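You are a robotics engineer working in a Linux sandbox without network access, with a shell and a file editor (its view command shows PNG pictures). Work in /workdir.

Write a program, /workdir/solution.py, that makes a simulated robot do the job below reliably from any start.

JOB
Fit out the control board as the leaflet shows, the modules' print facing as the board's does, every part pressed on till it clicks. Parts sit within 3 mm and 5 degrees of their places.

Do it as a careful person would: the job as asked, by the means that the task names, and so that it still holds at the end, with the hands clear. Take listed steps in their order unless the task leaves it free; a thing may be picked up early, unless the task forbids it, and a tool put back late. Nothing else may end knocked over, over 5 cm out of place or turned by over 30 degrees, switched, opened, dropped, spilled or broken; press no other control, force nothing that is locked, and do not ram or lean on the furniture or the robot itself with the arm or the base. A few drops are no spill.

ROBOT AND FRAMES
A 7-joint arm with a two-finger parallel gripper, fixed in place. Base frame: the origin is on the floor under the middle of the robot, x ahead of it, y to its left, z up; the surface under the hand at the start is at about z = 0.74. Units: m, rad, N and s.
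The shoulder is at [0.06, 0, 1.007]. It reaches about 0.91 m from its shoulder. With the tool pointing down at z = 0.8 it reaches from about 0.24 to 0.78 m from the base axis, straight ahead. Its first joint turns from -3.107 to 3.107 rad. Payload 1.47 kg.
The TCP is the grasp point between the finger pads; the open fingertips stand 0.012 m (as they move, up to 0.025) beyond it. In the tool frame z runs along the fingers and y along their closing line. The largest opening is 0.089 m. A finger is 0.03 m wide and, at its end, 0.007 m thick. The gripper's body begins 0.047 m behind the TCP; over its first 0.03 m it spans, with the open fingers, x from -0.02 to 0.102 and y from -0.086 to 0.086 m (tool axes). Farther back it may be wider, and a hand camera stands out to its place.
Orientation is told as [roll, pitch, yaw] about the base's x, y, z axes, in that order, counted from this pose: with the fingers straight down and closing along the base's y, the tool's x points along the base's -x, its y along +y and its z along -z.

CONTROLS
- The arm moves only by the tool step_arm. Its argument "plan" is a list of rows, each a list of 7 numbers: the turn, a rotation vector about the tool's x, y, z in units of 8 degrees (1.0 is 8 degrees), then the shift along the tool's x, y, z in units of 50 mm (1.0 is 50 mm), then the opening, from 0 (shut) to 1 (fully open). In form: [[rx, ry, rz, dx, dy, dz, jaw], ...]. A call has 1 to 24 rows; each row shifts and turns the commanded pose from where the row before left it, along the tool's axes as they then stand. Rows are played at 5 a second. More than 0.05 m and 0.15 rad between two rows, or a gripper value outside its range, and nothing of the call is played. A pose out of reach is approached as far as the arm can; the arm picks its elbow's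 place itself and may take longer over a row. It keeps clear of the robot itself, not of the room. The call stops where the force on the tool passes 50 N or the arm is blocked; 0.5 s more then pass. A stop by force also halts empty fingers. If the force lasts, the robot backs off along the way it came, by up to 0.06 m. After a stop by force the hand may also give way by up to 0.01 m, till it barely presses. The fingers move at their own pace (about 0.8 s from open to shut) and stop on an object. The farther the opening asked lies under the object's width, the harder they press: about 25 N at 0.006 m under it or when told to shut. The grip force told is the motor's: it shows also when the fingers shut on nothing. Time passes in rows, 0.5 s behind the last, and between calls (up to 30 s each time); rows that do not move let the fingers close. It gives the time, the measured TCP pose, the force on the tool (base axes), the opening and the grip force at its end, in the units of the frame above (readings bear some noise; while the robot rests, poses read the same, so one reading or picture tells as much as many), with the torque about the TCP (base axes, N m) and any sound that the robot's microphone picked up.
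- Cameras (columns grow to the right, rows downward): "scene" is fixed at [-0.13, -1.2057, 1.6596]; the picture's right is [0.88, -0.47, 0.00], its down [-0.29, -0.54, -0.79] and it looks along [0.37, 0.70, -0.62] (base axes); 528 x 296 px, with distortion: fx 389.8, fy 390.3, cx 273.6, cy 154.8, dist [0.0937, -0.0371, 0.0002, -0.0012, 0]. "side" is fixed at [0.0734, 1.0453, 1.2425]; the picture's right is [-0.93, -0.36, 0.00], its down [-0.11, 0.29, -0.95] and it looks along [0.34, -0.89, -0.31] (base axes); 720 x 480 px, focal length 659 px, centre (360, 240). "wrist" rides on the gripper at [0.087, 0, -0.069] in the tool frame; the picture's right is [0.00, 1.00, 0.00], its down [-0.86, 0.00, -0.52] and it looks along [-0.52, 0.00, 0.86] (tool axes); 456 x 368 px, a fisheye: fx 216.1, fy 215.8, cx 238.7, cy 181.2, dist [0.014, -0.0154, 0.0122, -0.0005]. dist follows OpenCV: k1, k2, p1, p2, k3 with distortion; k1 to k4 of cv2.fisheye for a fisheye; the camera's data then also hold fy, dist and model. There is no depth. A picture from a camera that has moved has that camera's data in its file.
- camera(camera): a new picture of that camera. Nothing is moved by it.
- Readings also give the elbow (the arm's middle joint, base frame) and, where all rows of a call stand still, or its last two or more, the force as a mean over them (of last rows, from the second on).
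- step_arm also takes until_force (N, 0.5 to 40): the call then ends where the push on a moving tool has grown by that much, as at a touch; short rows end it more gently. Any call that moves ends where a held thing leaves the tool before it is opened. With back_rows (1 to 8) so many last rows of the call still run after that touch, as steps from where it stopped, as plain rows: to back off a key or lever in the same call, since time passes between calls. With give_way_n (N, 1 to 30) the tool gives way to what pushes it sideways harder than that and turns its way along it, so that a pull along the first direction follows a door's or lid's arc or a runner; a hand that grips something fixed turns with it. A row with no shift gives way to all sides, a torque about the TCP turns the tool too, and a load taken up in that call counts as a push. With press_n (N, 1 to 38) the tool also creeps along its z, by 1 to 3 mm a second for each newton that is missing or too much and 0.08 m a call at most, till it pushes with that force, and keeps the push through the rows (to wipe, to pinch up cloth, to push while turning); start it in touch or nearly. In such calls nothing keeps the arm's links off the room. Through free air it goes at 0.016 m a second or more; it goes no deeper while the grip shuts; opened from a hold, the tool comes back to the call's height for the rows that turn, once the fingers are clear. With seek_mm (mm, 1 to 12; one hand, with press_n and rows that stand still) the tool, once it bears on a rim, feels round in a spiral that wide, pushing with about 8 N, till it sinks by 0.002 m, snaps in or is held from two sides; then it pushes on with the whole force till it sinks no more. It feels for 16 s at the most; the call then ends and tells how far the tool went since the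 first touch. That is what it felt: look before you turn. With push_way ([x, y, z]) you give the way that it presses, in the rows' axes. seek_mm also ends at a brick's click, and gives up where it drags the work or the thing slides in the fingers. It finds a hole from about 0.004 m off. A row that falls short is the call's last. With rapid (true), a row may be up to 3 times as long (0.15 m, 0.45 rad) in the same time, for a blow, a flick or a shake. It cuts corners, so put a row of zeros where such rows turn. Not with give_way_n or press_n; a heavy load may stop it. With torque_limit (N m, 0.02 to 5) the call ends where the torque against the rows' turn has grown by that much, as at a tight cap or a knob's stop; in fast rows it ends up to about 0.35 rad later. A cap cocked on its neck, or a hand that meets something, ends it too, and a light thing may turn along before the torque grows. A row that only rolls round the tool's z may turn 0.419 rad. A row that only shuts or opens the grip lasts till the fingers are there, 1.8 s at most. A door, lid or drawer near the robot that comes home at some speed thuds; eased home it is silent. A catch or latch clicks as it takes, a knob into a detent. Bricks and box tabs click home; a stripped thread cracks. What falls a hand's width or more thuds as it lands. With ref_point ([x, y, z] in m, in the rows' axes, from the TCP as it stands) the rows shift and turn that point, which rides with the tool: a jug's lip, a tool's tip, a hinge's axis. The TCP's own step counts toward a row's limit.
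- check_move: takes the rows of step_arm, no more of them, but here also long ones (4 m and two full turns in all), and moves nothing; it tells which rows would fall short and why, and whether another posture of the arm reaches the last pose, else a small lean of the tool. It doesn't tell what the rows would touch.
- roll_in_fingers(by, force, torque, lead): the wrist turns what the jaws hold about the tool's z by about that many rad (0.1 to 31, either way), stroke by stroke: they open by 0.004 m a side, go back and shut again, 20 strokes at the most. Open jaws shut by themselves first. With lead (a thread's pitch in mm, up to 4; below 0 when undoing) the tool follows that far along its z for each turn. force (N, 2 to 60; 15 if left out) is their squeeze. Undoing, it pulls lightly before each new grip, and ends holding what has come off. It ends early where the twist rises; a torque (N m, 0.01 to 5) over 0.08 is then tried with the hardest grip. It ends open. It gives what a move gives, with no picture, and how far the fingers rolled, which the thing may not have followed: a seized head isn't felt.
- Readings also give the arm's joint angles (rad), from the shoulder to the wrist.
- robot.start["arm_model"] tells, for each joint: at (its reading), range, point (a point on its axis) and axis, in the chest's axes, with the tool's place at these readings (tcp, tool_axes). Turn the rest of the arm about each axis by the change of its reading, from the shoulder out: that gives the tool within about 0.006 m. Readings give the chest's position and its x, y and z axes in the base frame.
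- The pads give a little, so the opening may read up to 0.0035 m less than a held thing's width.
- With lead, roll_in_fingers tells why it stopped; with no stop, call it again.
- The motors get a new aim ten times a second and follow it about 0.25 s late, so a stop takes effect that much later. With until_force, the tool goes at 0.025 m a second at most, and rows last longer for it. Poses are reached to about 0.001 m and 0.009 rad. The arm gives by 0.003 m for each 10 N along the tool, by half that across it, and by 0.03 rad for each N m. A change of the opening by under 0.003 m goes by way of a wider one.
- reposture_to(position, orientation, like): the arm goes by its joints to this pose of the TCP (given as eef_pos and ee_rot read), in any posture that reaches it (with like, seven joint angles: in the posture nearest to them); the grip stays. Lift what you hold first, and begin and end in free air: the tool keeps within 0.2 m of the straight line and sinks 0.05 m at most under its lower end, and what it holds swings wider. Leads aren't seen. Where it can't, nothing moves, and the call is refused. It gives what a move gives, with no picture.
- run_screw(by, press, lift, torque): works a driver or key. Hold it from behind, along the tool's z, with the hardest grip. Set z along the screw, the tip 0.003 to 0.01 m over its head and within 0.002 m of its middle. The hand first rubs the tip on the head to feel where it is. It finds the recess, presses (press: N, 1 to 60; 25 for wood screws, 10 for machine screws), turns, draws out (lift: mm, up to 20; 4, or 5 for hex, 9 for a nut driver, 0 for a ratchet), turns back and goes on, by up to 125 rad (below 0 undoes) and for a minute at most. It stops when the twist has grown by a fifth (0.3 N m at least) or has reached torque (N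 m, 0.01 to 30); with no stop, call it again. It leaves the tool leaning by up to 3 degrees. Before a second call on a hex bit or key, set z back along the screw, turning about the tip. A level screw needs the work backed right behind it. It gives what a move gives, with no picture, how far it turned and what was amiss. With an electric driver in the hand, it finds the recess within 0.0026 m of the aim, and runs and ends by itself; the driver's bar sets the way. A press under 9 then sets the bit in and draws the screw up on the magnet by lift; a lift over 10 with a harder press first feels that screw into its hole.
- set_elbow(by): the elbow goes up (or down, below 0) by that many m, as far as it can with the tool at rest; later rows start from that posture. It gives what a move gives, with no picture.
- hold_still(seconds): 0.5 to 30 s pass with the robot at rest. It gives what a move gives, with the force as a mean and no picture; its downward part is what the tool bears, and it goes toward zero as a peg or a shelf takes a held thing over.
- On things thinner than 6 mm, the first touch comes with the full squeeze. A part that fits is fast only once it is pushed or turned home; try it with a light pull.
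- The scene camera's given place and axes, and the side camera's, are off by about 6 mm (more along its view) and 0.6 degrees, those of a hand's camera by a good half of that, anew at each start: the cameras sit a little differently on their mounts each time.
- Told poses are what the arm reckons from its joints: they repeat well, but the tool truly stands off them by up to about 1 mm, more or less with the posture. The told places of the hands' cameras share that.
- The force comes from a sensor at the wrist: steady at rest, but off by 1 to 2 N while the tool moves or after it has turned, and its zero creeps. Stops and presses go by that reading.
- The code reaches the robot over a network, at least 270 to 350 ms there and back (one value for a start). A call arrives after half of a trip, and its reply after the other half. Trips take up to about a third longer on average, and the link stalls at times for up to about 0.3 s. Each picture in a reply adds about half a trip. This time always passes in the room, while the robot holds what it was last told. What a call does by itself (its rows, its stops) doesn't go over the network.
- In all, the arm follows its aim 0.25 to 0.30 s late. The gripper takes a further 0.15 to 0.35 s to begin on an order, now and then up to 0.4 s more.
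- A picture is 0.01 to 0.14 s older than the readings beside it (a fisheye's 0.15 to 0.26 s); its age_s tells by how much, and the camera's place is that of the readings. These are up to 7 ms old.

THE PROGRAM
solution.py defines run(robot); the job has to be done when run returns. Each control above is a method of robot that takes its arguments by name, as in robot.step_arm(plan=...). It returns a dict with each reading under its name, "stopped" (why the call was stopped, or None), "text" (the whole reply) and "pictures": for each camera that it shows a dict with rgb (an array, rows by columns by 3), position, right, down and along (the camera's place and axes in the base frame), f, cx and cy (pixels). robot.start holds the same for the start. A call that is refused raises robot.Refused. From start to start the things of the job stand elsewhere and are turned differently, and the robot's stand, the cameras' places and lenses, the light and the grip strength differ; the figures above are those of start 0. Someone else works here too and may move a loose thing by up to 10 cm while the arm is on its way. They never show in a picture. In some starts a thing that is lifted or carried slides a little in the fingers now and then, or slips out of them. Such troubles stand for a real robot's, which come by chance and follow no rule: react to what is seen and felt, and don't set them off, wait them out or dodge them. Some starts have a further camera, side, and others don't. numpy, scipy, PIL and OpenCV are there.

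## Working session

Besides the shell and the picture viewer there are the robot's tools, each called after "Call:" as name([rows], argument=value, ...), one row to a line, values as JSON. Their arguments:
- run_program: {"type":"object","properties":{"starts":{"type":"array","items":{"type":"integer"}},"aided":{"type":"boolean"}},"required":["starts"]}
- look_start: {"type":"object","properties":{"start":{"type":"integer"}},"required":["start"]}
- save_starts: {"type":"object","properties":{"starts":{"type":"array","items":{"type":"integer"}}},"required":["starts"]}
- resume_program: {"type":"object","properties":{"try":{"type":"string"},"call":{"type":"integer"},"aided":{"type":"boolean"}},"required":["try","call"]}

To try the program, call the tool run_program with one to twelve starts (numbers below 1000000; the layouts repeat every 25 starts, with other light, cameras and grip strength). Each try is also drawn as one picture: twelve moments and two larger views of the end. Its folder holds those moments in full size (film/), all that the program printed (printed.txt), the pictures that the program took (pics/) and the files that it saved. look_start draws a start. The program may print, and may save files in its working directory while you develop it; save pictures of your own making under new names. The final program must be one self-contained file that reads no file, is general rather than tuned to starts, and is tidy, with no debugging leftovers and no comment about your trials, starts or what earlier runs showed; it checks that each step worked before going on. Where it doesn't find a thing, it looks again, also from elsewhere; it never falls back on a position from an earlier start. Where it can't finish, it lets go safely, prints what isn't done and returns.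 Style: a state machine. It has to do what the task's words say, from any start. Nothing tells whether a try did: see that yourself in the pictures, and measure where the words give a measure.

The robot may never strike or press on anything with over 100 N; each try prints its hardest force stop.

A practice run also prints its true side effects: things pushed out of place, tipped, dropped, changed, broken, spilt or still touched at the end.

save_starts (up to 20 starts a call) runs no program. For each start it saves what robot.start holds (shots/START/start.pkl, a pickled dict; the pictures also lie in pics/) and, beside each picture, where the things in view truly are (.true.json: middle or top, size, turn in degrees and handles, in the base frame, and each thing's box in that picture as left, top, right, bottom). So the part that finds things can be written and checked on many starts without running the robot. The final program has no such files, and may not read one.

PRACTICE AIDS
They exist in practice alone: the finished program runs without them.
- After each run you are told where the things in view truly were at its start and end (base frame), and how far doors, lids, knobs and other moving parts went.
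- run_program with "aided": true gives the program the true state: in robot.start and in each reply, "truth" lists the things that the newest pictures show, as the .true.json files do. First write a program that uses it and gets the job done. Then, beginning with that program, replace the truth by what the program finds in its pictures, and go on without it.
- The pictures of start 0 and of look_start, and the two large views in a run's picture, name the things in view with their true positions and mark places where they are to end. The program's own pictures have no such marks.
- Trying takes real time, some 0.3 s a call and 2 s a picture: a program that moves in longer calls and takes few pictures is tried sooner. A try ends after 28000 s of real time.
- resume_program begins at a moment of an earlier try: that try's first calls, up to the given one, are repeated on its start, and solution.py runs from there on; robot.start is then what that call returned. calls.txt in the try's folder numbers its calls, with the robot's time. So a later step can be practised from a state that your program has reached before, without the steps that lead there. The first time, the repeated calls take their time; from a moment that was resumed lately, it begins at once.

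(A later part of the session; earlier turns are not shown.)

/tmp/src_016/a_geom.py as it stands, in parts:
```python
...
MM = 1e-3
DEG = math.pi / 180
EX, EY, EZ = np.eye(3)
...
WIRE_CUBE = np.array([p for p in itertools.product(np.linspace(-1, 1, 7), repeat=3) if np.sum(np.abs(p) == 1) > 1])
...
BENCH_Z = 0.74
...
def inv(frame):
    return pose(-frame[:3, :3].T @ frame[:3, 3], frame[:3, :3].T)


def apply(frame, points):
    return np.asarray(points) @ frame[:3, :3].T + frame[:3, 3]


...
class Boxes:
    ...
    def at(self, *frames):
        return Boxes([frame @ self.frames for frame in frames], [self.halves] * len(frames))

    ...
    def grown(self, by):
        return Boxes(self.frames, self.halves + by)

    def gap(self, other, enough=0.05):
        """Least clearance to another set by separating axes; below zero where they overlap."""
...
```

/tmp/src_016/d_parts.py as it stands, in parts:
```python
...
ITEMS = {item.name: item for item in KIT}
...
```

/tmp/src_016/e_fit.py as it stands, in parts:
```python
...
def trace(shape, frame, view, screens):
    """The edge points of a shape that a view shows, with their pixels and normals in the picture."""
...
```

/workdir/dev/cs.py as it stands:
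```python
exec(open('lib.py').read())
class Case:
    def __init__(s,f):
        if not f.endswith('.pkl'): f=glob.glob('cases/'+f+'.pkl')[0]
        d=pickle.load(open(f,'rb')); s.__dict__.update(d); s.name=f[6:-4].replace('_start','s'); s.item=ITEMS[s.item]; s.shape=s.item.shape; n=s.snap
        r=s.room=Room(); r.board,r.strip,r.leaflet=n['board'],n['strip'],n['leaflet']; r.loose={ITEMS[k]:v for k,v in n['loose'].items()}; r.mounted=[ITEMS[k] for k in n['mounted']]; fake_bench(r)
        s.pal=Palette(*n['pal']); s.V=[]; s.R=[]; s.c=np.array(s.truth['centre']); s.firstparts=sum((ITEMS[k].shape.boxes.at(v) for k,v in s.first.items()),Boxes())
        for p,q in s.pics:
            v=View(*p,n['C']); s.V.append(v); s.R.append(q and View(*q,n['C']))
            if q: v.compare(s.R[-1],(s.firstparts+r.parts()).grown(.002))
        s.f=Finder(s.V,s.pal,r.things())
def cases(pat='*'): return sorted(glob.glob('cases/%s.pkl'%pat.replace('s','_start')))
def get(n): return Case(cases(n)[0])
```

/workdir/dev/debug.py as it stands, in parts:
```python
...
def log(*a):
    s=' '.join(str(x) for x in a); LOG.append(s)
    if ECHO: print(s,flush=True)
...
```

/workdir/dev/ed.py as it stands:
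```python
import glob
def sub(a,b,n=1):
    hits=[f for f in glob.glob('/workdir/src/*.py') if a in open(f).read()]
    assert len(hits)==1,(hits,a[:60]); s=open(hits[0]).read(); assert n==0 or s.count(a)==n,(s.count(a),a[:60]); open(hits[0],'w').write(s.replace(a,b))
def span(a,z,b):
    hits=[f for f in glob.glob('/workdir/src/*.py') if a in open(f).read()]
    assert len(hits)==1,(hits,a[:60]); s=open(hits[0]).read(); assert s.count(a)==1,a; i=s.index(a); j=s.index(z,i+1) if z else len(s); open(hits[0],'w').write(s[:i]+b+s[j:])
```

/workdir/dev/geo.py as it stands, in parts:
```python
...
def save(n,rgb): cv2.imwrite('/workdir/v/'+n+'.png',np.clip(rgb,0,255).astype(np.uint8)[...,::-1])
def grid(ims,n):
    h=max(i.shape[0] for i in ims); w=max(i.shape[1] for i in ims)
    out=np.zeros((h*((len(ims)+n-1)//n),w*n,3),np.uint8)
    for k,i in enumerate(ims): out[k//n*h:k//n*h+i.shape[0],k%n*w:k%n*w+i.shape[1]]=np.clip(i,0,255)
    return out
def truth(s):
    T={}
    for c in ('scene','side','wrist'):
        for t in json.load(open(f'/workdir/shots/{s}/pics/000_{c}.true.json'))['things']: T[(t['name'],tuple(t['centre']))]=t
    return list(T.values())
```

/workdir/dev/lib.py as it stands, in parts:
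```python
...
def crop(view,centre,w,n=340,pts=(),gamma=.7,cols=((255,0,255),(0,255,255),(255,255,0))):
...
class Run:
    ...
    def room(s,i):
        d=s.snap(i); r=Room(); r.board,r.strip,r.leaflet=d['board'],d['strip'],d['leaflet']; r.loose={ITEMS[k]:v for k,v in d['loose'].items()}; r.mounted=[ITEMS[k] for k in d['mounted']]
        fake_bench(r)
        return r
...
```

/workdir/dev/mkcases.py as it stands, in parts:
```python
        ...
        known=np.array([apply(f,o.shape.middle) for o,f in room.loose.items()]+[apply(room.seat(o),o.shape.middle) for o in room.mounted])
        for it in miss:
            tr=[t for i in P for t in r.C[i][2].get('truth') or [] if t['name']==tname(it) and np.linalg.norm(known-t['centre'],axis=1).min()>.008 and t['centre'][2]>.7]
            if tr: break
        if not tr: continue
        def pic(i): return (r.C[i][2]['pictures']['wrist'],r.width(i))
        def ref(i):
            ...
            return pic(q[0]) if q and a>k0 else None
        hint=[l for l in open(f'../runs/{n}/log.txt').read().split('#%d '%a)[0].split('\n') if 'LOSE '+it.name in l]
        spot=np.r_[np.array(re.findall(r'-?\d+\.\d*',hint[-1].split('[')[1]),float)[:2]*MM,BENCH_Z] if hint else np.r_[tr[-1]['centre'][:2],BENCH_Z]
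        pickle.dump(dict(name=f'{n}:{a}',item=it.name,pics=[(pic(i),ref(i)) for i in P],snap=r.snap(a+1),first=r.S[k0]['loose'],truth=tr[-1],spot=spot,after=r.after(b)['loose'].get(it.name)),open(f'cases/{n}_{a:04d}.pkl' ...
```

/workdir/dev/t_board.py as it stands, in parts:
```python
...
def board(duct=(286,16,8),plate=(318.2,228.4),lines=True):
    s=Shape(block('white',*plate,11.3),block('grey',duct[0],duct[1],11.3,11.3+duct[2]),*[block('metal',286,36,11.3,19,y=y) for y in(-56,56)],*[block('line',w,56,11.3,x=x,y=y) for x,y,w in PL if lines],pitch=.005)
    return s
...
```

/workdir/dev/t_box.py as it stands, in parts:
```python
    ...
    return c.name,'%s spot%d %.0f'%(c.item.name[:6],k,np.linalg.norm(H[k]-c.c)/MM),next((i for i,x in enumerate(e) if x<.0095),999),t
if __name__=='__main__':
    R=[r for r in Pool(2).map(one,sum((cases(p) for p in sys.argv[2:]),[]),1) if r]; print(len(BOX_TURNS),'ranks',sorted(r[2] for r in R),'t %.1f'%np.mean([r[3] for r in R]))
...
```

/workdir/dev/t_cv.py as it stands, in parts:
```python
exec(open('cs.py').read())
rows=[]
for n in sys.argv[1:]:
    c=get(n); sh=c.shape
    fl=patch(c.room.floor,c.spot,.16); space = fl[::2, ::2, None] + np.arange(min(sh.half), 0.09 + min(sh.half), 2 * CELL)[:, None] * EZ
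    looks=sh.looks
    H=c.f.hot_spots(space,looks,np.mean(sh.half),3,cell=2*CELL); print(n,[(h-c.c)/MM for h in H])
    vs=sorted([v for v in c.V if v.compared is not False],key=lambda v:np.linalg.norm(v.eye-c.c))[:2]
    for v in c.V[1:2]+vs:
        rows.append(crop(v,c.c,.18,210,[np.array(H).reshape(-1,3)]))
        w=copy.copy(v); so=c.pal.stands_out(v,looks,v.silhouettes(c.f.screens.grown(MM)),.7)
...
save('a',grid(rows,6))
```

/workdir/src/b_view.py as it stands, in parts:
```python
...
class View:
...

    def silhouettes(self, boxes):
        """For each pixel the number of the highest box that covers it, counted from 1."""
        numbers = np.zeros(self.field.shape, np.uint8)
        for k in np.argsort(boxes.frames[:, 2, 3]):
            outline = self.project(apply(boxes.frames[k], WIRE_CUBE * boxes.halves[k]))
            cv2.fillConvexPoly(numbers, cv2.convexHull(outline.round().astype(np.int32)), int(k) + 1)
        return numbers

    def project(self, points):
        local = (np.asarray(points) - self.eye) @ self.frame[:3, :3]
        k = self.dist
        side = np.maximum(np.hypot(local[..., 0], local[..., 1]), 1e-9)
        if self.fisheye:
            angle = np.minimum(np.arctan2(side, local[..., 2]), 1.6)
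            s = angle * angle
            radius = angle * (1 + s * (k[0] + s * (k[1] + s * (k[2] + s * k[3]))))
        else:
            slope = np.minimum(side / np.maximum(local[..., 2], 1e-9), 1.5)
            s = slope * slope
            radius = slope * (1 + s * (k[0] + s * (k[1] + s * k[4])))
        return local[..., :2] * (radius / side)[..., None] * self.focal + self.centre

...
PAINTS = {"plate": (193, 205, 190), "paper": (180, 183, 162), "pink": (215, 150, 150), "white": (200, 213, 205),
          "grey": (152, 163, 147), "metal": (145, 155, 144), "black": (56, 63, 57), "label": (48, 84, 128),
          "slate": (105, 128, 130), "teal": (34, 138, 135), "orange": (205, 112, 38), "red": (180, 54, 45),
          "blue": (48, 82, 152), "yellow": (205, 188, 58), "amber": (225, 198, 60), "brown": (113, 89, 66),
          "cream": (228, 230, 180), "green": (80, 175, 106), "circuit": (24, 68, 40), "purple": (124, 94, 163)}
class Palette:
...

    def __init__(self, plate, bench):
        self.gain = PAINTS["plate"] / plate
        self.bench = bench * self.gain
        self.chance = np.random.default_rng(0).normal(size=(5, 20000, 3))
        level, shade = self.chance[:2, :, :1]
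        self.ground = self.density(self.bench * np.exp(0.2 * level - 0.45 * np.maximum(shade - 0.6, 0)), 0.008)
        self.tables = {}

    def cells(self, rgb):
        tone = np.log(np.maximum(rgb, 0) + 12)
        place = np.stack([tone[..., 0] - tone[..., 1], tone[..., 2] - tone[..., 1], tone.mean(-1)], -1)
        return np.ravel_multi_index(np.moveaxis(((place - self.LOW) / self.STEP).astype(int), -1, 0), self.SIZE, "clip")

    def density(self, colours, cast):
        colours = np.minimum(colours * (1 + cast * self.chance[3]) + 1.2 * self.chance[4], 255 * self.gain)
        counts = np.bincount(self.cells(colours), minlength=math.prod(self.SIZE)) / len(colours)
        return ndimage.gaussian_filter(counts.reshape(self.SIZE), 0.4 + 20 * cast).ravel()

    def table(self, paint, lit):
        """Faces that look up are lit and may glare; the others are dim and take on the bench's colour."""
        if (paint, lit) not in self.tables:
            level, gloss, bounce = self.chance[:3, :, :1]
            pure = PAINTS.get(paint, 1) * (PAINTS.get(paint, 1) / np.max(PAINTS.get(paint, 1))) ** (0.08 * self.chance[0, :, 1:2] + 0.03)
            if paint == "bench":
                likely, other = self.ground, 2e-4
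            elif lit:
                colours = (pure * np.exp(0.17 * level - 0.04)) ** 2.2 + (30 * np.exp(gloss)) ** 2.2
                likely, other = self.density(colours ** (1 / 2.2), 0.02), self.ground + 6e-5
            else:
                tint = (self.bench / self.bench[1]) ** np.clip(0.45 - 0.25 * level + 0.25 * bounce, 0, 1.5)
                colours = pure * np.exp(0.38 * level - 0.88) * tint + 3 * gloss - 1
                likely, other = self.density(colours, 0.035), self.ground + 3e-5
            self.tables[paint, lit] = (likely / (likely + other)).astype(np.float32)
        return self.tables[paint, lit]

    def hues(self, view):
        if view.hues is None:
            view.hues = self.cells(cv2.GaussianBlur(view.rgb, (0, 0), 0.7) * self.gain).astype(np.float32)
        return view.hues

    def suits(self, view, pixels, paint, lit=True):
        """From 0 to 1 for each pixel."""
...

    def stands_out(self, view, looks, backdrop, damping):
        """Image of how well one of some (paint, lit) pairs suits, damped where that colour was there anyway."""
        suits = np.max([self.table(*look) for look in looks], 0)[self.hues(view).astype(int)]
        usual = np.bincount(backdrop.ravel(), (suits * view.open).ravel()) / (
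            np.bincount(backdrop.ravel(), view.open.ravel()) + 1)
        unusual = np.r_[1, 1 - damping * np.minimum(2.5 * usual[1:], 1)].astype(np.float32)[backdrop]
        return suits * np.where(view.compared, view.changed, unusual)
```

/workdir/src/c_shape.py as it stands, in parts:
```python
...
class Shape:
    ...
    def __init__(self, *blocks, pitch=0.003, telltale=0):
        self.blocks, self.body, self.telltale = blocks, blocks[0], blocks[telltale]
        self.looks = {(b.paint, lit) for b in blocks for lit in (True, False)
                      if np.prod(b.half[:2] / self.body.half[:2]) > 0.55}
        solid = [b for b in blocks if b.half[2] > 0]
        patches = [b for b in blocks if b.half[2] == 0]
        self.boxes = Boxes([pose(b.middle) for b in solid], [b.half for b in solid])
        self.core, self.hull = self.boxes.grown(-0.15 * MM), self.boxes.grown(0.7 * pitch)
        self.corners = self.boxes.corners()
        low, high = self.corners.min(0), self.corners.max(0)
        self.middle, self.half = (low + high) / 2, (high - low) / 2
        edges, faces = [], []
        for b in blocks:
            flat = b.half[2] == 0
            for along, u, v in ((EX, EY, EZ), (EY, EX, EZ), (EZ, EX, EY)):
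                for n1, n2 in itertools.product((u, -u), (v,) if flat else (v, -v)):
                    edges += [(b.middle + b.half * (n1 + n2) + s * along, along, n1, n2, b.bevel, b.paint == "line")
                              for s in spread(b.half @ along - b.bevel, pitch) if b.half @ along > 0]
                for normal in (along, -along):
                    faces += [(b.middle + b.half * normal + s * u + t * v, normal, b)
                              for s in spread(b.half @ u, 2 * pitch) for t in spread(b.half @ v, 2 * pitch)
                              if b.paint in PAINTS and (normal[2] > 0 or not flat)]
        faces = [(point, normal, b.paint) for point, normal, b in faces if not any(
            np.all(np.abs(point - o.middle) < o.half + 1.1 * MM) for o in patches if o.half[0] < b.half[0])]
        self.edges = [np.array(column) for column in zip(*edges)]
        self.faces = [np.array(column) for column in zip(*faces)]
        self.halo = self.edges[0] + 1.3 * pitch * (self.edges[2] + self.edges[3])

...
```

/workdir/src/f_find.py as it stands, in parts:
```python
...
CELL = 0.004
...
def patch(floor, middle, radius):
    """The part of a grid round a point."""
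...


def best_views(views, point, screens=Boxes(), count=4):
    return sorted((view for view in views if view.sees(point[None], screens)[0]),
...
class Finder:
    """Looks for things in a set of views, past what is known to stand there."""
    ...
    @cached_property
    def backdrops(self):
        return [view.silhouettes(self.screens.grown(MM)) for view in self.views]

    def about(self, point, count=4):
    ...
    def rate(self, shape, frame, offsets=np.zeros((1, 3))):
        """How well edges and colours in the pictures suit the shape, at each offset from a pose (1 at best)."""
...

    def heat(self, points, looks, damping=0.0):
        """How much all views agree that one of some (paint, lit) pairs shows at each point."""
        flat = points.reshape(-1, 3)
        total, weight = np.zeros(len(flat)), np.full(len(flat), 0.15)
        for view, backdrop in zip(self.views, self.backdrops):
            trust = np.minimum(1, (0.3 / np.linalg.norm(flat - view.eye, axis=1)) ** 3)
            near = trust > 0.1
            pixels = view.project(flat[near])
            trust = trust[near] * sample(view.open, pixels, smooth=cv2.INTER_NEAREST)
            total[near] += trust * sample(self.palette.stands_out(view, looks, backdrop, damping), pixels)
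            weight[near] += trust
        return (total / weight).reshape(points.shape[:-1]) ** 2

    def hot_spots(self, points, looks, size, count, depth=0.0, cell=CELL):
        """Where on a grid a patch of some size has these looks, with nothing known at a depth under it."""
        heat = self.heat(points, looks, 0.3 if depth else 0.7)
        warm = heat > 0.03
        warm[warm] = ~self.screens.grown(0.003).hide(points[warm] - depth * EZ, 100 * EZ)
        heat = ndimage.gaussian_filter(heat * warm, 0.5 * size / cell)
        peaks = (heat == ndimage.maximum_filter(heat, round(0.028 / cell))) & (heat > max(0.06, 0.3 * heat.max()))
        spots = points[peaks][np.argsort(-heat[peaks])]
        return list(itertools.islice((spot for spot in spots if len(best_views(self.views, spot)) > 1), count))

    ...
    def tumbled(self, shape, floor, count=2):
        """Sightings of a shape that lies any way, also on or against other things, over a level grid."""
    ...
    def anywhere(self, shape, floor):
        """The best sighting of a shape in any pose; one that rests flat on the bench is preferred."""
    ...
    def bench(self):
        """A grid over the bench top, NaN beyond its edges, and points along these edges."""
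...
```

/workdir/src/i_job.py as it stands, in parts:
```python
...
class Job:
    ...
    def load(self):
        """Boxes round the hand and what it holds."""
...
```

```bash
cd /workdir/dev; export OMP_NUM_THREADS=1; ./D '018*'; python mkcases.py '018*'; ls cases | wc -l
```

```text
== 018_start12
circuit breaker: 22M DROP .74 51t1 .82 81M OK
output module: 146M SEATDROP .75 174M .83 205M OK
red terminal: 224M DROP -yello .71 yello.73 252t1 .75 289M OK
blue terminal: 307M DROP .74 336t1 .77 368M OK
yellow terminal: 386M SEATDROP .71 416M OK
fuse base: 435M DROP .73 464t1 .83 497M R R .84 543M OK
black relay base: 561M SEATDROP .64 593M OK
cream relay base: 611M DROP .82 642M OK
button board: 658M SEATDROP .63 686M OK
input plug: 702M DROP .72 733M OK
output plug: 750M SEATDROP input.76 781M OK
memory module: 798M SEATDROP .64 827M OK
relay K1: 844M SEATDROP .45 .45 889t2 pf .00 S .00 S .23 .29
fuse: 998t0 1013M DROP .00 S .42 .09 S .39 .39 S .00 I -black black.41 S black.09 black.39 S black.00 S black.26 I
== 018_start15
 S butto.60 butto.66
circuit breaker: 30M SLIP tf .78 58M OK
power supply: 74t0 89M pf .77 105M DROP .71 133t1 .81 159t1 .78 185M OK
logic controller: 201M SEATDROP .68 230M OK
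input module: 246M DROP .84 274t1 .83 305M OK
red terminal: 341M DROP .00 S .32 .47 .47 .48 .47 456t1 pf
blue terminal: 460t0 479M SEATDROP .68 509M OK
yellow terminal: 527M DROP .75 555t1 .74 586t1 .79 619M OK
fuse base: 638M DROP .60 668t1 .84 702M OK
black relay base: 720M DROP .65 748t1 .89 781M OK
cream relay base: 799M DROP .71 829t2 .74 859t1 .88 891M OK
output plug: 941t0 958M DROP input.62 986t0 pf input.64 1008t2 input.73 1038t1 input.80 1068M OK
memory module: 1085M DROP .68 1113t1 .77 1144M OK
relay K1: 1161M DROP .70 1191t1 .74 1221M OK
relay K2: 1238M SEATDROP relay.45 relay.41 S relay.18 relay.21 S relay.40 relay.45
fuse: 1356M DROP
== 018_start16
 S power.66 power.39 S
power supply: 82t0 97M DROP -fuse  .77 fuse .00 fuse .50 fuse .52 157t1 .73 187M OK
logic controller: 203M SEATDROP .51 .53 249t1 .83 279t1 .82 311M OK
input module: 327M SLIP .80 352t1 .84 382t1 .88 414M SEATDROP .69 442M OK
blue terminal: 497M DROP .70 526t1 .81 560M OK
yellow terminal: 578M DROP .53 .65 621t1 .84 656M OK
fuse base: 674t2 .73 705t2 .79 736t1 .83 770M SLIP .76 797t1
button board: 850M DROP .63 879t2 .70 911t1 .75 942M touch .69 965M touch .69 988M touch .74 1011M touch
input plug: 1018M DROP .79 1046t1 .77 1097t1 .84 1132M SLIP tf .69 1158t1 SLIP .79 1186t1 .86 1218M OK
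output plug: 1234M SEATDROP input.48 input.40 S input.45 input.45 1316M touch input.35 S input.46
memory module: 1361M DROP .56 .64
== 018_start20
logic controller: 56t0 .66 83t1 .91 113M DROP -outpu .72 input.74 141t1 .81 171t1 .91 202M OK
input module: 219M DROP .62 247t1 .82 277t1 .77 308M OK
red terminal: 358M SEATDROP .75 388M OK
blue terminal: 407M DROP .74 440M OK
yellow terminal: 458M SEATDROP .72 490M OK
fuse base: 509M SEATDROP .74 541M R OK
black relay base: 571M SEATDROP .67 602M OK
cream relay base: 620M DROP .82 648t1 .81 678t1 .92 710M R OK
button board: 737M DROP .74 765t2 .72 797t1 .71 827M OK
input plug: 843M SEATDROP .78 871M OK
output plug: 887t1 input.81 918M OK
relay K2: 984M SEATDROP relay.70 1015t1 SLIP relay.57 1038t2 relay.76 1076t1 relay.72 1109M OK
fuse: 1126t0 1140M SEATDROP .32 S .43 .40 S .34 .42 .28 I
188
```

```bash
cd /workdir/dev; export OMP_NUM_THREADS=1; cat > t_ls.py <<'EOF'
exec(open('cs.py').read())
last=None
for f in cases(sys.argv[1]):
    d=pickle.load(open(f,'rb')); sh=ITEMS[d['item']].shape; c=np.array(d['truth']['centre']); a=d['after']
    e=999 if a is None else np.linalg.norm(apply(a,sh.middle)-c)/MM; tl=0 if a is None else abs(np.arccos(np.clip(a[2,2],-1,1))/DEG-d['truth']['tilt'])
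    if e>3.5 or tl>7: print(f[6:-4].replace('_start','s'),d['item'][:9],apply(inv(d['snap']['board']),c)/MM//1,'tilt',d['truth']['tilt'],'err %.0f %.0f'%(e,tl))
EOF
python t_ls.py '018*'
```

```text
018s12_0236 red termi [-229.  -14.   21.] tilt 0 err 55 90
018s12_1139 black rel [ -4. -56.  27.] tilt 0 err 999 0
018s12_1178 black rel [ -4. -56.  27.] tilt 0 err 999 0
018s15_0354 red termi [141. 285.  11.] tilt 89 err 999 0
018s15_0392 red termi [141. 285.  11.] tilt 89 err 999 0
018s15_0408 red termi [141. 285.  11.] tilt 89 err 999 0
018s15_0424 red termi [141. 285.  11.] tilt 89 err 999 0
018s15_0440 red termi [141. 285.  11.] tilt 89 err 493 1
018s15_0491 red termi [-90. -59.  36.] tilt 5 err 999 0
018s15_0539 red termi [ 230. -129.    8.] tilt 90 err 999 0
018s15_0570 red termi [238. -22.   9.] tilt 90 err 999 0
018s15_0601 red termi [239. -22.  22.] tilt 0 err 999 0
018s15_0652 red termi [141. 285.  11.] tilt 89 err 999 0
018s15_0684 red termi [141. 285.  11.] tilt 89 err 999 0
018s15_0970 red termi [141. 285.  11.] tilt 89 err 999 0
018s15_0992 red termi [141. 285.  11.] tilt 89 err 999 0
018s15_1022 red termi [141. 285.  11.] tilt 89 err 999 0
018s15_1052 red termi [141. 285.  11.] tilt 89 err 999 0
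018s15_1097 red termi [141. 285.  11.] tilt 89 err 999 0
018s15_1128 red termi [141. 285.  11.] tilt 89 err 999 0
018s15_1175 red termi [141. 285.  11.] tilt 89 err 999 0
018s15_1205 red termi [141. 285.  11.] tilt 89 err 999 0
018s15_1252 red termi [141. 285.  11.] tilt 89 err 999 0
018s15_1269 red termi [141. 285.  11.] tilt 89 err 999 0
018s15_1307 red termi [141. 285.  11.] tilt 89 err 999 0
018s15_1339 red termi [141. 285.  11.] tilt 89 err 999 0
018s16_0022 power sup [ 190. -135.   35.] tilt 0 err 999 0
018s16_0125 fuse base [-266.  -27.    9.] tilt 90 err 999 0
018s16_0141 fuse base [-266.  -27.    9.] tilt 90 err 6 90
018s16_0215 logic con [ 32. -56.  53.] tilt 90 err 999 0
018s16_0591 yellow te [  76. -147.   24.] tilt 90 err 999 0
018s16_1030 button bo [248.  -9.  20.] tilt 0 err 999 0
018s16_1081 button bo [248.  -9.  20.] tilt 0 err 999 0
018s16_1117 button bo [248.  -9.  20.] tilt 0 err 999 0
018s16_1142 button bo [248.  -9.  20.] tilt 0 err 999 0
018s16_1170 button bo [248.  -9.  20.] tilt 0 err 999 0
018s16_1203 button bo [248.  -9.  20.] tilt 0 err 999 0
018s16_1246 button bo [248.  -9.  20.] tilt 0 err 999 0
018s16_1262 button bo [248.  -9.  20.] tilt 0 err 999 0
018s16_1300 button bo [248.  -9.  20.] tilt 0 err 999 0
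018s16_1323 button bo [248.  -9.  20.] tilt 0 err 999 0
018s16_1373 button bo [248.  -9.  20.] tilt 0 err 999 0
```

```bash
cd /workdir/dev; export OMP_NUM_THREADS=1; rm cases/018*; python - <<'EOF'
s=open('mkcases.py').read()
s=s.replace("""        for it in miss:
            tr=""","""        L=open(f'../runs/{n}/log.txt').read(); lost=re.findall(r'LOSE (.*?) \\[',L.split('\\n#%d '%a)[0]); lost=[ITEMS[x] for x in lost[::-1] if ITEMS[x] in miss]
        for it in (lost or miss)[:1]:
            tr=""").replace("        if not tr: continue\n","").replace("split('#%d '%a)","split('\\n#%d '%a)")
s=s.replace("        spot=np.r_[np.array(re","        if not tr and not hint: continue\n        spot=np.r_[np.array(re").replace("truth=tr[-1]","truth=min(tr,key=lambda t:np.linalg.norm(t['centre']-spot)) if tr else dict(centre=spot+.03*EZ,tilt=-1,yaw=0)")
open('mkcases.py','w').write(s)
EOF
python mkcases.py '018*'; python t_ls.py '018*' | tr -s ' ' | paste - - | cut -c1-170
```

```text
018s12_0856 relay K1 [ -5. -56. 29.] tilt -1 err 999 0	018s12_0873 relay K1 [ -5. -56. 29.] tilt -1 err 113 158
018s12_0895 relay K1 [105. -16. 30.] tilt -1 err 999 0	018s12_0955 relay K1 [105. -16. 30.] tilt -1 err 999 0
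018s12_1025 fuse [ 29. -25. 29.] tilt -1 err 999 0	018s12_1064 fuse [ 29. -25. 29.] tilt -1 err 999 0
018s12_1103 fuse [ 29. -25. 29.] tilt -1 err 999 0	018s12_1139 black rel [ -4. -56. 27.] tilt 0 err 999 0
018s12_1178 black rel [ -4. -56. 27.] tilt 0 err 999 0	018s15_0354 red termi [141. 285. 11.] tilt 89 err 999 0
018s15_0392 red termi [141. 285. 11.] tilt 89 err 999 0	018s15_0408 red termi [141. 285. 11.] tilt 89 err 999 0
018s15_0424 red termi [141. 285. 11.] tilt 89 err 999 0	018s15_0440 red termi [141. 285. 11.] tilt 89 err 493 1
018s15_0970 output pl [-107. -23. 27.] tilt 148 err 7 123	018s15_1252 relay K2 [ 35. -57. 29.] tilt -1 err 999 0
018s15_1269 relay K2 [ 35. -57. 29.] tilt -1 err 999 0	018s15_1307 relay K2 [ 35. -57. 29.] tilt -1 err 999 0
018s15_1339 relay K2 [ 35. -57. 29.] tilt -1 err 999 0	018s16_0022 power sup [ 190. -135. 35.] tilt 0 err 999 0
018s16_0125 fuse base [-266. -27. 9.] tilt 90 err 999 0	018s16_0141 fuse base [-266. -27. 9.] tilt 90 err 6 90
018s16_0215 logic con [ 32. -56. 53.] tilt 90 err 999 0	018s16_0591 yellow te [ 76. -147. 24.] tilt 90 err 999 0
018s16_1246 output pl [99. 50. 78.] tilt 90 err 999 0	018s16_1262 output pl [99. 50. 78.] tilt 90 err 999 0
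018s16_1300 output pl [99. 50. 78.] tilt 90 err 148 85	018s16_1323 output pl [99. 50. 78.] tilt 90 err 999 0
018s16_1373 memory mo [ 7. 199. 10.] tilt 90 err 999 0	018s20_1153 fuse [-39. -56. 29.] tilt -1 err 999 0
018s20_1192 fuse [-39. -56. 29.] tilt -1 err 999 0	018s20_1231 fuse [-39. -56. 29.] tilt -1 err 999 0
018s20_1243 fuse [-39. -56. 29.] tilt -1 err 999 0	
```

```bash
cd /workdir/dev; export OMP_NUM_THREADS=1; cat > t_cw.py <<'EOF'
exec(open('cs.py').read())
from multiprocessing import Pool
def one(n):
    n,_,w=n.partition('@'); c=get(n); sh=c.shape; fr=c.after
    if os.environ.get('RUN'):
        s=c.f.anywhere(sh,patch(c.room.floor,c.c if c.truth['tilt']>=0 else c.spot,.16)); fr=s.frame
        print(n,'%.2f'%s.score,fr is not None and (apply(inv(c.room.board)@fr,sh.middle)/MM//1,fr[2,:3]),c.truth['tilt']>=0 and fr is not None and np.linalg.norm(apply(fr,sh.middle)-c.c)//MM)
    V=best_views(c.V,c.c+.02*EZ,count=3); V=(V+c.V)[:3]
    return [crop(v,c.c,float(w or .14),210,[] if fr is None else [trace(sh,fr,v,c.f.screens)[0]],gamma=.8) for v in V]
if __name__=='__main__': save('a',grid(sum(Pool(2).map(one,sys.argv[1:],1),[]),6))
EOF
python t_cw.py 018s12_0856@.2 018s12_1025@.25 018s15_0408 018s15_0970 018s15_1252@.2 018s16_0022 018s16_0141 018s16_1246 018s20_1153@.2 018s16_0215
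```

```text
(no output)
```

View /workdir/v/a.png

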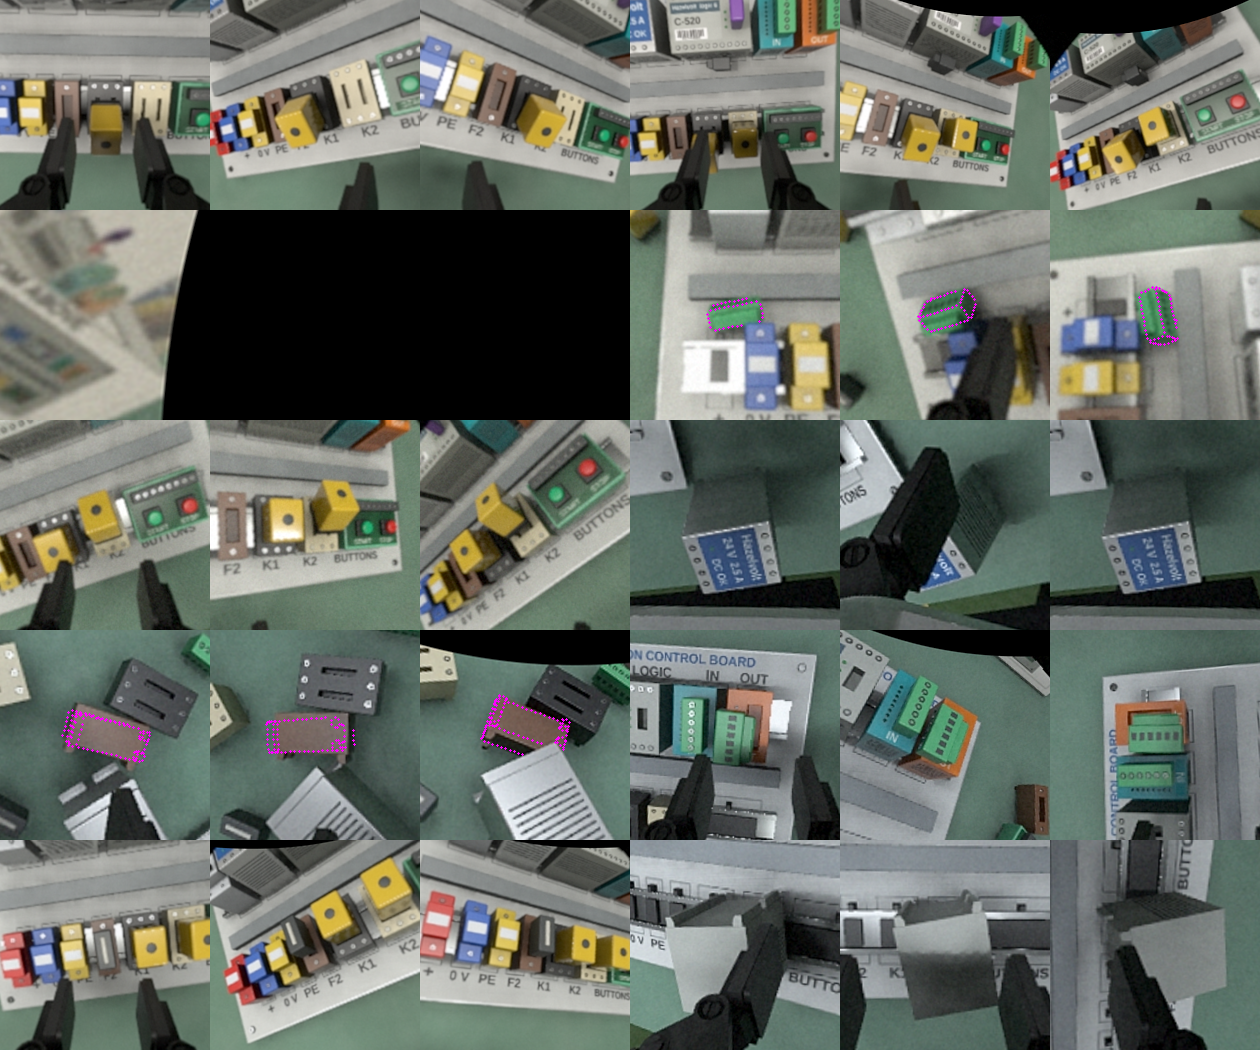

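```bash
cd /workdir/dev; export OMP_NUM_THREADS=1; cat > t_dbg.py <<'EOF'
exec(open('cs.py').read())
from multiprocessing import Pool
def one(n):
    c=get(n); sh=c.shape; B=inv(c.room.board); fl=patch(c.room.floor,c.spot,.16); out=[]
    hs=Finder.hot_spots
    def spy(s,*a,**k):
        r=hs(s,*a,**k); out.append('spots %s'%[list((apply(B,h)/MM).astype(int).tolist()) for h in hs(s,*a[:3],5,**k)]); return r
    Finder.hot_spots=spy; S=c.f.tumbled(sh,fl); Finder.hot_spots=hs
    S=sorted(S,key=lambda s:-c.f.about(apply(s.frame,sh.middle)+.005*EZ,6).rate(sh,s.frame)[0])[:2]
    return ' '.join([n,c.item.name,str(apply(B,c.c)//MM)]+out+['\n    %.2f (%.2f) %s %s'%(s.score,c.f.about(apply(s.frame,sh.middle)+.005*EZ,6).rate(sh,s.frame)[0],apply(B@s.frame,sh.middle)//MM,s.frame[2,:3]) for s in S])
if __name__=='__main__': print(*Pool(2).map(one,sys.argv[1:],1),sep='\n')
EOF
python t_dbg.py 018s12_0856 018s12_1025 018s15_0970 018s15_1252 018s16_0022 018s16_0125 018s16_0141 018s16_1246 018s20_1153
```

```text
018s12_0856 relay K1 [ -5. -56.  29.] spots [[88, -3, 44], [8, -3, 43], [-71, -180, 99]] 
    0.45 (0.45) [ 76. -19.  50.] [-0.08  0.42 -0.9 ] 
    0.44 (0.44) [ 77. -19.  50.] [-0.09  0.46 -0.89]
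018s12_1025 fuse [ 29. -25.  29.] spots [[84, 0, 47], [60, 0, 47], [-67, -184, 94], [-51, -168, 94], [140, -47, 30]] 
    0.00 (0.03) [106.   3.  11.] [-0.76  0.65 -0.03] 
    0.00 (0.03) [106.   3.   9.] [ 0.69 -0.73 -0.03]
018s15_0970 output plug [-107.  -23.   27.] spots [[-100, -20, 30]] 
    0.62 (0.62) [-106.  -20.   21.] [ 0.42 -0.09  0.9 ] 
    0.62 (0.62) [-106.  -20.   21.] [ 0.43 -0.1   0.9 ]
018s15_1252 relay K2 [ 35. -57.  29.] spots [[83, -4, 44], [43, 3, 44], [-20, -4, 51], [-68, -172, 99], [-116, -204, 75]] 
    0.45 (0.45) [115. -20.  32.] [-0.    0.53 -0.85] 
    0.44 (0.44) [105. -19.  30.] [ 0.01  0.33 -0.94]
018s16_0022 power supply [ 190. -135.   35.] spots []
018s16_0125 fuse base [-266.  -27.    9.] spots [[-270, -28, 9]] 
    0.00 (0.76) [-265.  -28.    9.] [-1.   -0.02  0.03] 
    0.00 (0.76) [-265.  -28.    9.] [-1.   -0.02  0.03]
018s16_0141 fuse base [-266.  -27.    9.] spots [[-270, -28, 9]] 
    0.00 (0.80) [-265.  -28.    9.] [-1.   -0.01  0.  ] 
    0.00 (0.80) [-265.  -28.    9.] [-1.   -0.01  0.  ]
018s16_1246 output plug [99. 50. 78.] spots [[222, -5, 7], [245, -29, 22]] 
    0.00 (0.49) [220.  -3.  23.] [ 0.34  0.05 -0.94] 
    0.00 (0.49) [220.  -4.  23.] [ 0.34  0.05 -0.94]
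018s20_1153 fuse [-39. -56.  29.] spots [[53, 4, 55], [-2, -7, 95], [-48, -7, 78], [-53, -1, 54], [104, 20, 23]] 
    0.00 (0.45) [-11.  30.  60.] [-0.41  0.12  0.9 ] 
    0.00 (0.03) [24.  4.  7.] [ 0.91 -0.39 -0.15]
```

```bash
cd /workdir/dev; export OMP_NUM_THREADS=1; python t_cv.py 018s15_1252 018s12_1025 018s16_1246 018s20_1153 018s16_0022 >/dev/null; cat > /tmp/x.py <<'EOF'
exec(open('cs.py').read())
c=get('018s16_0125'); s=c.f.tumbled(c.shape,patch(c.room.floor,c.spot,.16))[0]
for it,f in c.room.loose.items():
    g=it.shape.boxes.at(f).gap(c.shape.boxes.at(s.frame))
    if g<.01: print(it.name,g,apply(inv(c.room.board),f[:3,3])/MM)
EOF
python /tmp/x.py
```

```text
black relay base -0.006357379116892933 [-266.77    5.91    0.01]
power supply 0.002900494675682576 [-246.19  -53.74   24.94]
```

View /workdir/v/a.png

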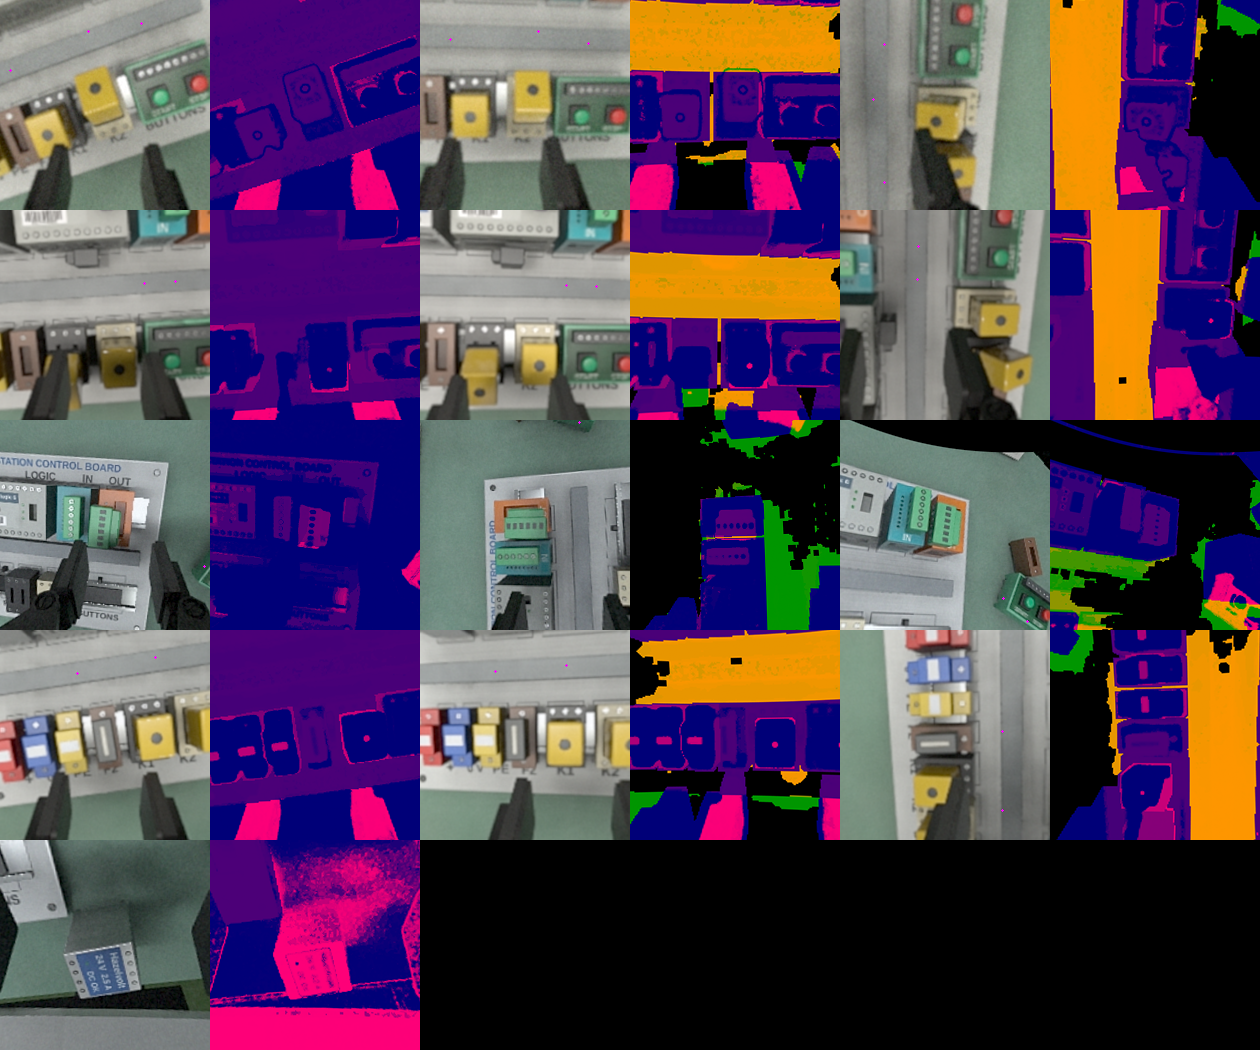

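```bash
cd /workdir/dev; export OMP_NUM_THREADS=1; cat t_find.py | head -40; cat > e.py <<'EOF'
from ed import *
span('''    def __init__(self, plate, bench):''','''    def cells(self''','''    def __init__(self, plate, bench):
        self.gain = PAINTS["plate"] / plate
        self.bench = bench * self.gain
        self.chance = np.random.default_rng(0).normal(size=(6, 20000, 3))
        level, shade = self.chance[:2, :, :1]
        self.ground, self.board = (self.density(colour * np.exp(0.2 * level - 0.45 * np.maximum(shade - 0.6, 0)), cast)
                                   for colour, cast in ((self.bench, 0.008), (np.multiply(PAINTS["plate"], 0.85), 0.02)))

''')
sub('''(1 + cast * self.chance[3]) + 1.2 * self.chance[4]''','''(1 + cast * self.chance[4]) + 1.2 * self.chance[5]''')
span('''    def table(self, paint, lit):''','''    def hues(self''','''    @lru_cache(256)
    def table(self, paint, lit, wary=0.05):
        """Chance for each colour cell that it shows a paint and not the bench or, the more `wary`, the board.

        Faces that look up are lit and may glare; the others are dim and take on the bench's colour."""
        if paint == "bench":
            return np.float32(self.ground / (self.ground + 2e-4))
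        level, gloss, bounce, vivid = self.chance[:4, :, :1]
        colours = PAINTS[paint] * np.divide(PAINTS[paint], max(PAINTS[paint])) ** (0.08 * vivid + 0.03)
        if lit:
            colours = (colours * np.exp(0.17 * level - 0.04)) ** 2.2 + (30 * np.exp(gloss)) ** 2.2
            likely, rare = self.density(colours ** (1 / 2.2), 0.02), 6e-5
        else:
            tint = (self.bench / self.bench[1]) ** np.clip(0.45 - 0.25 * level + 0.25 * bounce, 0, 1.5)
            likely, rare = self.density(colours * np.exp(0.38 * level - 0.88) * tint + 3 * gloss - 1, 0.035), 3e-5
        return np.float32(likely / (likely + self.ground + wary * self.board + rare))

''')
span('''    def stands_out(self''',None,'''    def stands_out(self, view, looks):
        """Image of how well one of some (paint, lit) pairs suits."""
        return np.max([self.table(*look, WARY) for look in looks], 0)[self.hues(view).astype(int)]
WARY=.4; BACK=.3
''')
sub('''        return [view.silhouettes(self.screens.grown(MM)) for view in self.views]''',
'''        """For each view, how likely each pixel is to show a thing that is not known yet."""
        return [np.where(view.compared, view.changed, 1 - np.float32(BACK) * view.silhouettes(self.screens.grown(MM)))
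                for view in self.views]''')
sub('''def backdrops(self)''','''def novelties(self)''')
span('''    def silhouettes(self''','''    def project(self''','''    def silhouettes(self, boxes):
        """Mask of the pixels that some boxes cover."""
        mask = np.zeros(self.field.shape, np.uint8)
        for frame, half in zip(boxes.frames, boxes.halves):
            outline = self.project(apply(frame, WIRE_CUBE * half))
            cv2.fillConvexPoly(mask, cv2.convexHull(outline.round().astype(np.int32)), 1)
        return mask

''')
sub('''def heat(self, points, looks, damping=0.0):''','''def heat(self, points, looks):''')
sub('''for view, backdrop in zip(self.views, self.backdrops):''','''for view, novelty in zip(self.views, self.novelties):''')
sub('''self.palette.stands_out(view, looks, backdrop, damping), pixels)''','''self.palette.stands_out(view, looks) * novelty, pixels)''')
sub('''self.heat(points, looks, 0.3 if depth else 0.7)''','''self.heat(points, looks)''')
sub('''                      if np.prod(b.half[:2] / self.body.half[:2]) > 0.55}''','''                      if b is self.body or b.half[2] == 0 and np.prod(b.half[:2] / self.body.half[:2]) > 0.55}''')
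s=open('cs.py').read()
s=s.replace("        for p,q in s.pics:","""        if s.name in MAN: s.c=apply(r.board,np.multiply(MAN[s.name],MM)); s.after=None
        elif s.truth['tilt']<0 and s.after is not None: s.c=apply(s.after,s.shape.middle)
        for p,q in s.pics:""").replace("class Case:","""MAN={'018s12_0856':(-4,-70,68),'018s12_1025':(18,25,25),'018s15_1252':(36,-50,68),'018s20_1153':(-38,-56,58)}
for a,B in (('018s12_0856','0873 0895 0955'),('018s12_1025','1064 1103'),('018s15_1252','1269 1307 1339'),('018s20_1153','1192 1231 1243')):
    for b in B.split(): MAN[a[:-4]+b]=MAN[a]
class Case:""")
open('cs.py','w').write(s)
EOF
python e.py; cat > t_hot.py <<'EOF'
exec(open('cs.py').read())
from multiprocessing import Pool
exec(sys.argv[1])
def one(f):
    c=Case(f); sh=c.shape; q=apply(inv(c.room.board),c.c)
    if len(best_views(c.V,c.c+.01*EZ))<3 or abs(q[0])>.2 or abs(q[1])>.15: return None
    fl=patch(c.room.floor,c.c,.16); space = fl[::2, ::2, None] + np.arange(min(sh.half), 0.09 + min(sh.half), 2 * CELL)[:, None] * EZ
    H=c.f.hot_spots(space,sh.looks,np.mean(sh.half),12,cell=2*CELL); cell=.001+.05*max(sh.body.half)
    return c.name,c.item.name[:6],next((i for i,h in enumerate(H) if np.abs(np.maximum(h,(-1,-1,BENCH_Z+min(sh.body.half)+10*cell))-c.c).max()<15*cell),99),len(H)
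if __name__=='__main__':
    R=[r for r in Pool(2).map(one,sum((cases(p) for p in sys.argv[2:]),[]),1) if r]; print(sorted(Counter(r[2] for r in R).items()),np.mean([r[3] for r in R]))
    print(*[r for r in R if r[2]>0])
EOF
time python t_hot.py pass '01*'
```

```text
exec(open('/workdir/dev/lib.py').read())
for st in map(int,sys.argv[1:]):
    V,B,Fs,pal=survey(st); t=time.time(); th=truth(st)
    floor=apply(B,lattice(np.arange(-.7,.7,.004),np.arange(-.26,.45,.004)))
    f=Finder(V,pal,BOARD.boxes.at(B)); (qf,F),(qg,G)=f.leaflet(B),f.strip(floor); scr=BOARD.boxes.at(B)+STRIP.boxes.at(G)+LEAFLET_STAND.at(F)
    R={}; T=set()
    for thr,n in ((.6,2),(.6,5),(0,0)):
        for i in sorted(range(18),key=lambda i:-np.prod(KIT[i].shape.half)):
            if i in R: continue
            s=KIT[i].shape; f=Finder(V,pal,scr)
            g=best_of(x for up in (FACES[:3] if KIT[i].host else FACES[:1]) for x in f.on_bench(s,up,floor,n or 2))
            if not n: print('    was',i,g.score); g=best_of([g]+f.tumbled(s,floor[::2,::2])); T.add(i)
            if g.score>thr: R[i]=g; scr=scr+s.boxes.at(g.frame)
    row=[]
    for i in range(18):
        if i not in R: row.append('--'); continue
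        g=R[i]; s=KIT[i].shape; c=apply(g.frame,s.middle); d=[np.linalg.norm(c[:2]-t['centre'][:2]) for t in th]; j=int(np.argmin(d)); tag='T'*(i in T)
        tilt=np.arccos(min(1,g.frame[2,2]))/DEG
        if d[j]<.03 and KIT[j].shape is s:
            e=abs(wrap(azimuth(g.frame[:3,0])-th[j]['yaw']*DEG)/DEG)
            if d[j]>.003: tag+='(%.0fmm)'%(d[j]*1000)
            if th[j]['tilt']<20: tag+='f'*int(e>175 and i<12)+'(%.0fd)'%e*int(5<e<175)
            if abs(tilt-th[j]['tilt'])>5: tag+='BADUP'
        else: tag+='(on%d)'%j if d[j]<.03 else '?'
        row.append('%2.0f%s%s'%(g.score*100,'L%.0f'%tilt if tilt>1 else '',tag))
    print('%2d %4.1fs %.2f %.2f'%(st,time.time()-t,qf,qg),' '.join('%-3s'%r for r in row),flush=True)
    pickle.dump((F,G,{i:(g.score,g.frame) for i,g in R.items()}),open(f'/workdir/dev/det/{st}.pkl','wb'))
[(0, 64), (1, 1), (2, 1), (3, 2), (4, 1), (8, 1), (10, 1), (99, 2)] 2.3972602739726026
('018s12_1064', 'fuse', 1, 6) ('018s12_1139', 'black ', 3, 4) ('018s12_1178', 'black ', 99, 2) ('018s16_1246', 'output', 3, 4) ('018s20_1024', 'relay ', 99, 2) ('018s20_1153', 'fuse', 8, 11) ('018s20_1192', 'fuse', 2, 11) ('018s20_1231', 'fuse', 4, 8) ('018s20_1243', 'fuse', 10, 12)
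real	0m33.375s
user	1m2.905s
sys	0m1.959s
```

```bash
cd /workdir/dev; export OMP_NUM_THREADS=1; cp -r det /tmp/det_old; sed -i 's/f.tumbled(s,floor\[::2,::2\])/f.tumbled(s,floor,1)/' t_find.py; (python t_find.py $(seq 0 12) > /tmp/f1.txt & python t_find.py $(seq 13 24) > /tmp/f2.txt; wait); cat /tmp/f1.txt /tmp/f2.txt | tr -s ' '; python - <<'EOF'
import pickle,numpy as np
D=[[pickle.load(open(f'det/{s}.pkl','rb'))[2].get(i,(np.nan,))[0]-pickle.load(open(f'/tmp/det_old/{s}.pkl','rb'))[2].get(i,(np.nan,))[0] for i in range(18)] for s in range(25)]
print(np.nanmean(D,0).round(2))
EOF
```

```text
 was 9 0.23818386920207266
 0 19.2s 0.85 0.97 76 75 80 79 80 71 70f 72 82f 24T? 82f 70 83 74 74 67? 64 71?
 1 13.4s 0.86 0.96 83 73 83 80 78 73 79 73f 81f 82f 87 68 83 82 69 72? 69 82?
 was 16 0.5669954503812932
 was 17 0.43561844207437905
 2 30.7s 0.84 0.97 82 78 74 84 84 72 72 76f 86f 80f 81 66 83 81 76 74 57L90T? 44L90T?
 3 14.7s 0.86 0.96 73 74 74 74 75 64f 67 71 81 76 80 62 80 64 68 72? 67 71?
 4 12.5s 0.88 0.97 79 78 85 79 77 67 70 72f 80 83f 84f 65 75 73 72 67? 63L90 74?
 was 8 0.0
 5 19.5s 0.87 0.98 77 75 83 86 83 75 78f 76 77L1Tf 85 86 69 83 80 71 71 71? 82?
 6 13.4s 0.89 0.93 77 73 74 83 70 68f 72 74 83f 84 86f 67 76 73L90 70(8d) 74? 70 73?
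 was 17 0.48544039852375587
 7 20.4s 0.87 0.98 75 75 82 78 75 73f 77 76 82 75 88f 66 79 77 75 71 68? 49L90T?
 was 16 0.4733517385560001
 8 23.2s 0.89 0.96 79 68 79 83 82 69 69 69f 80f 82 87f 61 77 76 70 66 65L33T? 74?
 9 15.0s 0.89 0.97 68 66 80 81 81 68f 71f 71 79 78f 88 62 78 76 67 71? 63 66?
10 14.3s 0.90 0.96 70 74 75 85 79 61f 69 74 79f 69 84f 66 80 77 70 66 66? 77?
11 13.2s 0.86 0.96 81 76 78 87 80 77f 80 76f 78f 80f 85f 66 82 77 63 69? 66 75?
12 13.5s 0.85 0.98 71 70 84 73 76 66f 75f 74f 80 78 82f 60 78 78 65 66 64? 74?
13 13.2s 0.86 0.97 72 75 82 82 77 70f 79f 73f 80f 78f 81f 64 76 68L90 74 73? 71 79?
14 13.5s 0.84 0.95 76 72 79 82 77 68 63f 78f 81 80 84f 69 78 73 66 74? 73 81?
 was 11 0.5836863541229654
15 28.4s 0.89 0.93 70 74 75 81 81 66f 71f 66 76f 75 80 59L2T 74 72 61 67 67? 66?
16 13.6s 0.87 0.92 78 63 78 82 82 69f 76 67f 80 81f 86 65 81 79 73 66 66? 75?
17 12.5s 0.87 0.98 74 75 83 86 80 81f 78f 71 83f 87 88 70 79 78 74 69 66? 73L90?
18 14.3s 0.88 0.97 77 76 83 85 82 74f 78f 73f 83 87 85f 68 83 80 74L90 75 69? 80?
 was 13 0.4996035964126866
19 19.9s 0.86 0.93 80 74 81 88 71 75 83 75f 83 86 87f 71 79 64L4T 68 72? 71 66L90?
20 12.1s 0.88 0.98 71 75 81 80 77 67 78f 72 83 89 86f 69 80 79 67 74? 68 74?
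21 13.6s 0.89 0.97 78 69 80 78 78 74 72f 72 80f 84f 83f 71 75 69L90 73 74? 66 72?
22 14.1s 0.87 0.97 77 73 81 82 83 76f 74 77f 84f 83f 87f 69 80 78 72 78? 72 72?
23 13.6s 0.89 0.97 68 76 82 80 68 70 70f 67 78f 78 81f 62 76 69 66 64? 61L90 70?
 was 1 0.5543665464894622
 was 11 0.0
24 36.0s 0.88 0.96 73 55T 76 78 75 65 67 65f 72f 64 82f 60L2T 78 74 69 69 66? 77?
[-0.01 -0.01 -0.01  0.02  0.01  0.02  0.01  0.03  0.   -0.02 -0.   -0.
  0.   -0.    0.01  0.02  0.02 -0.05]
```

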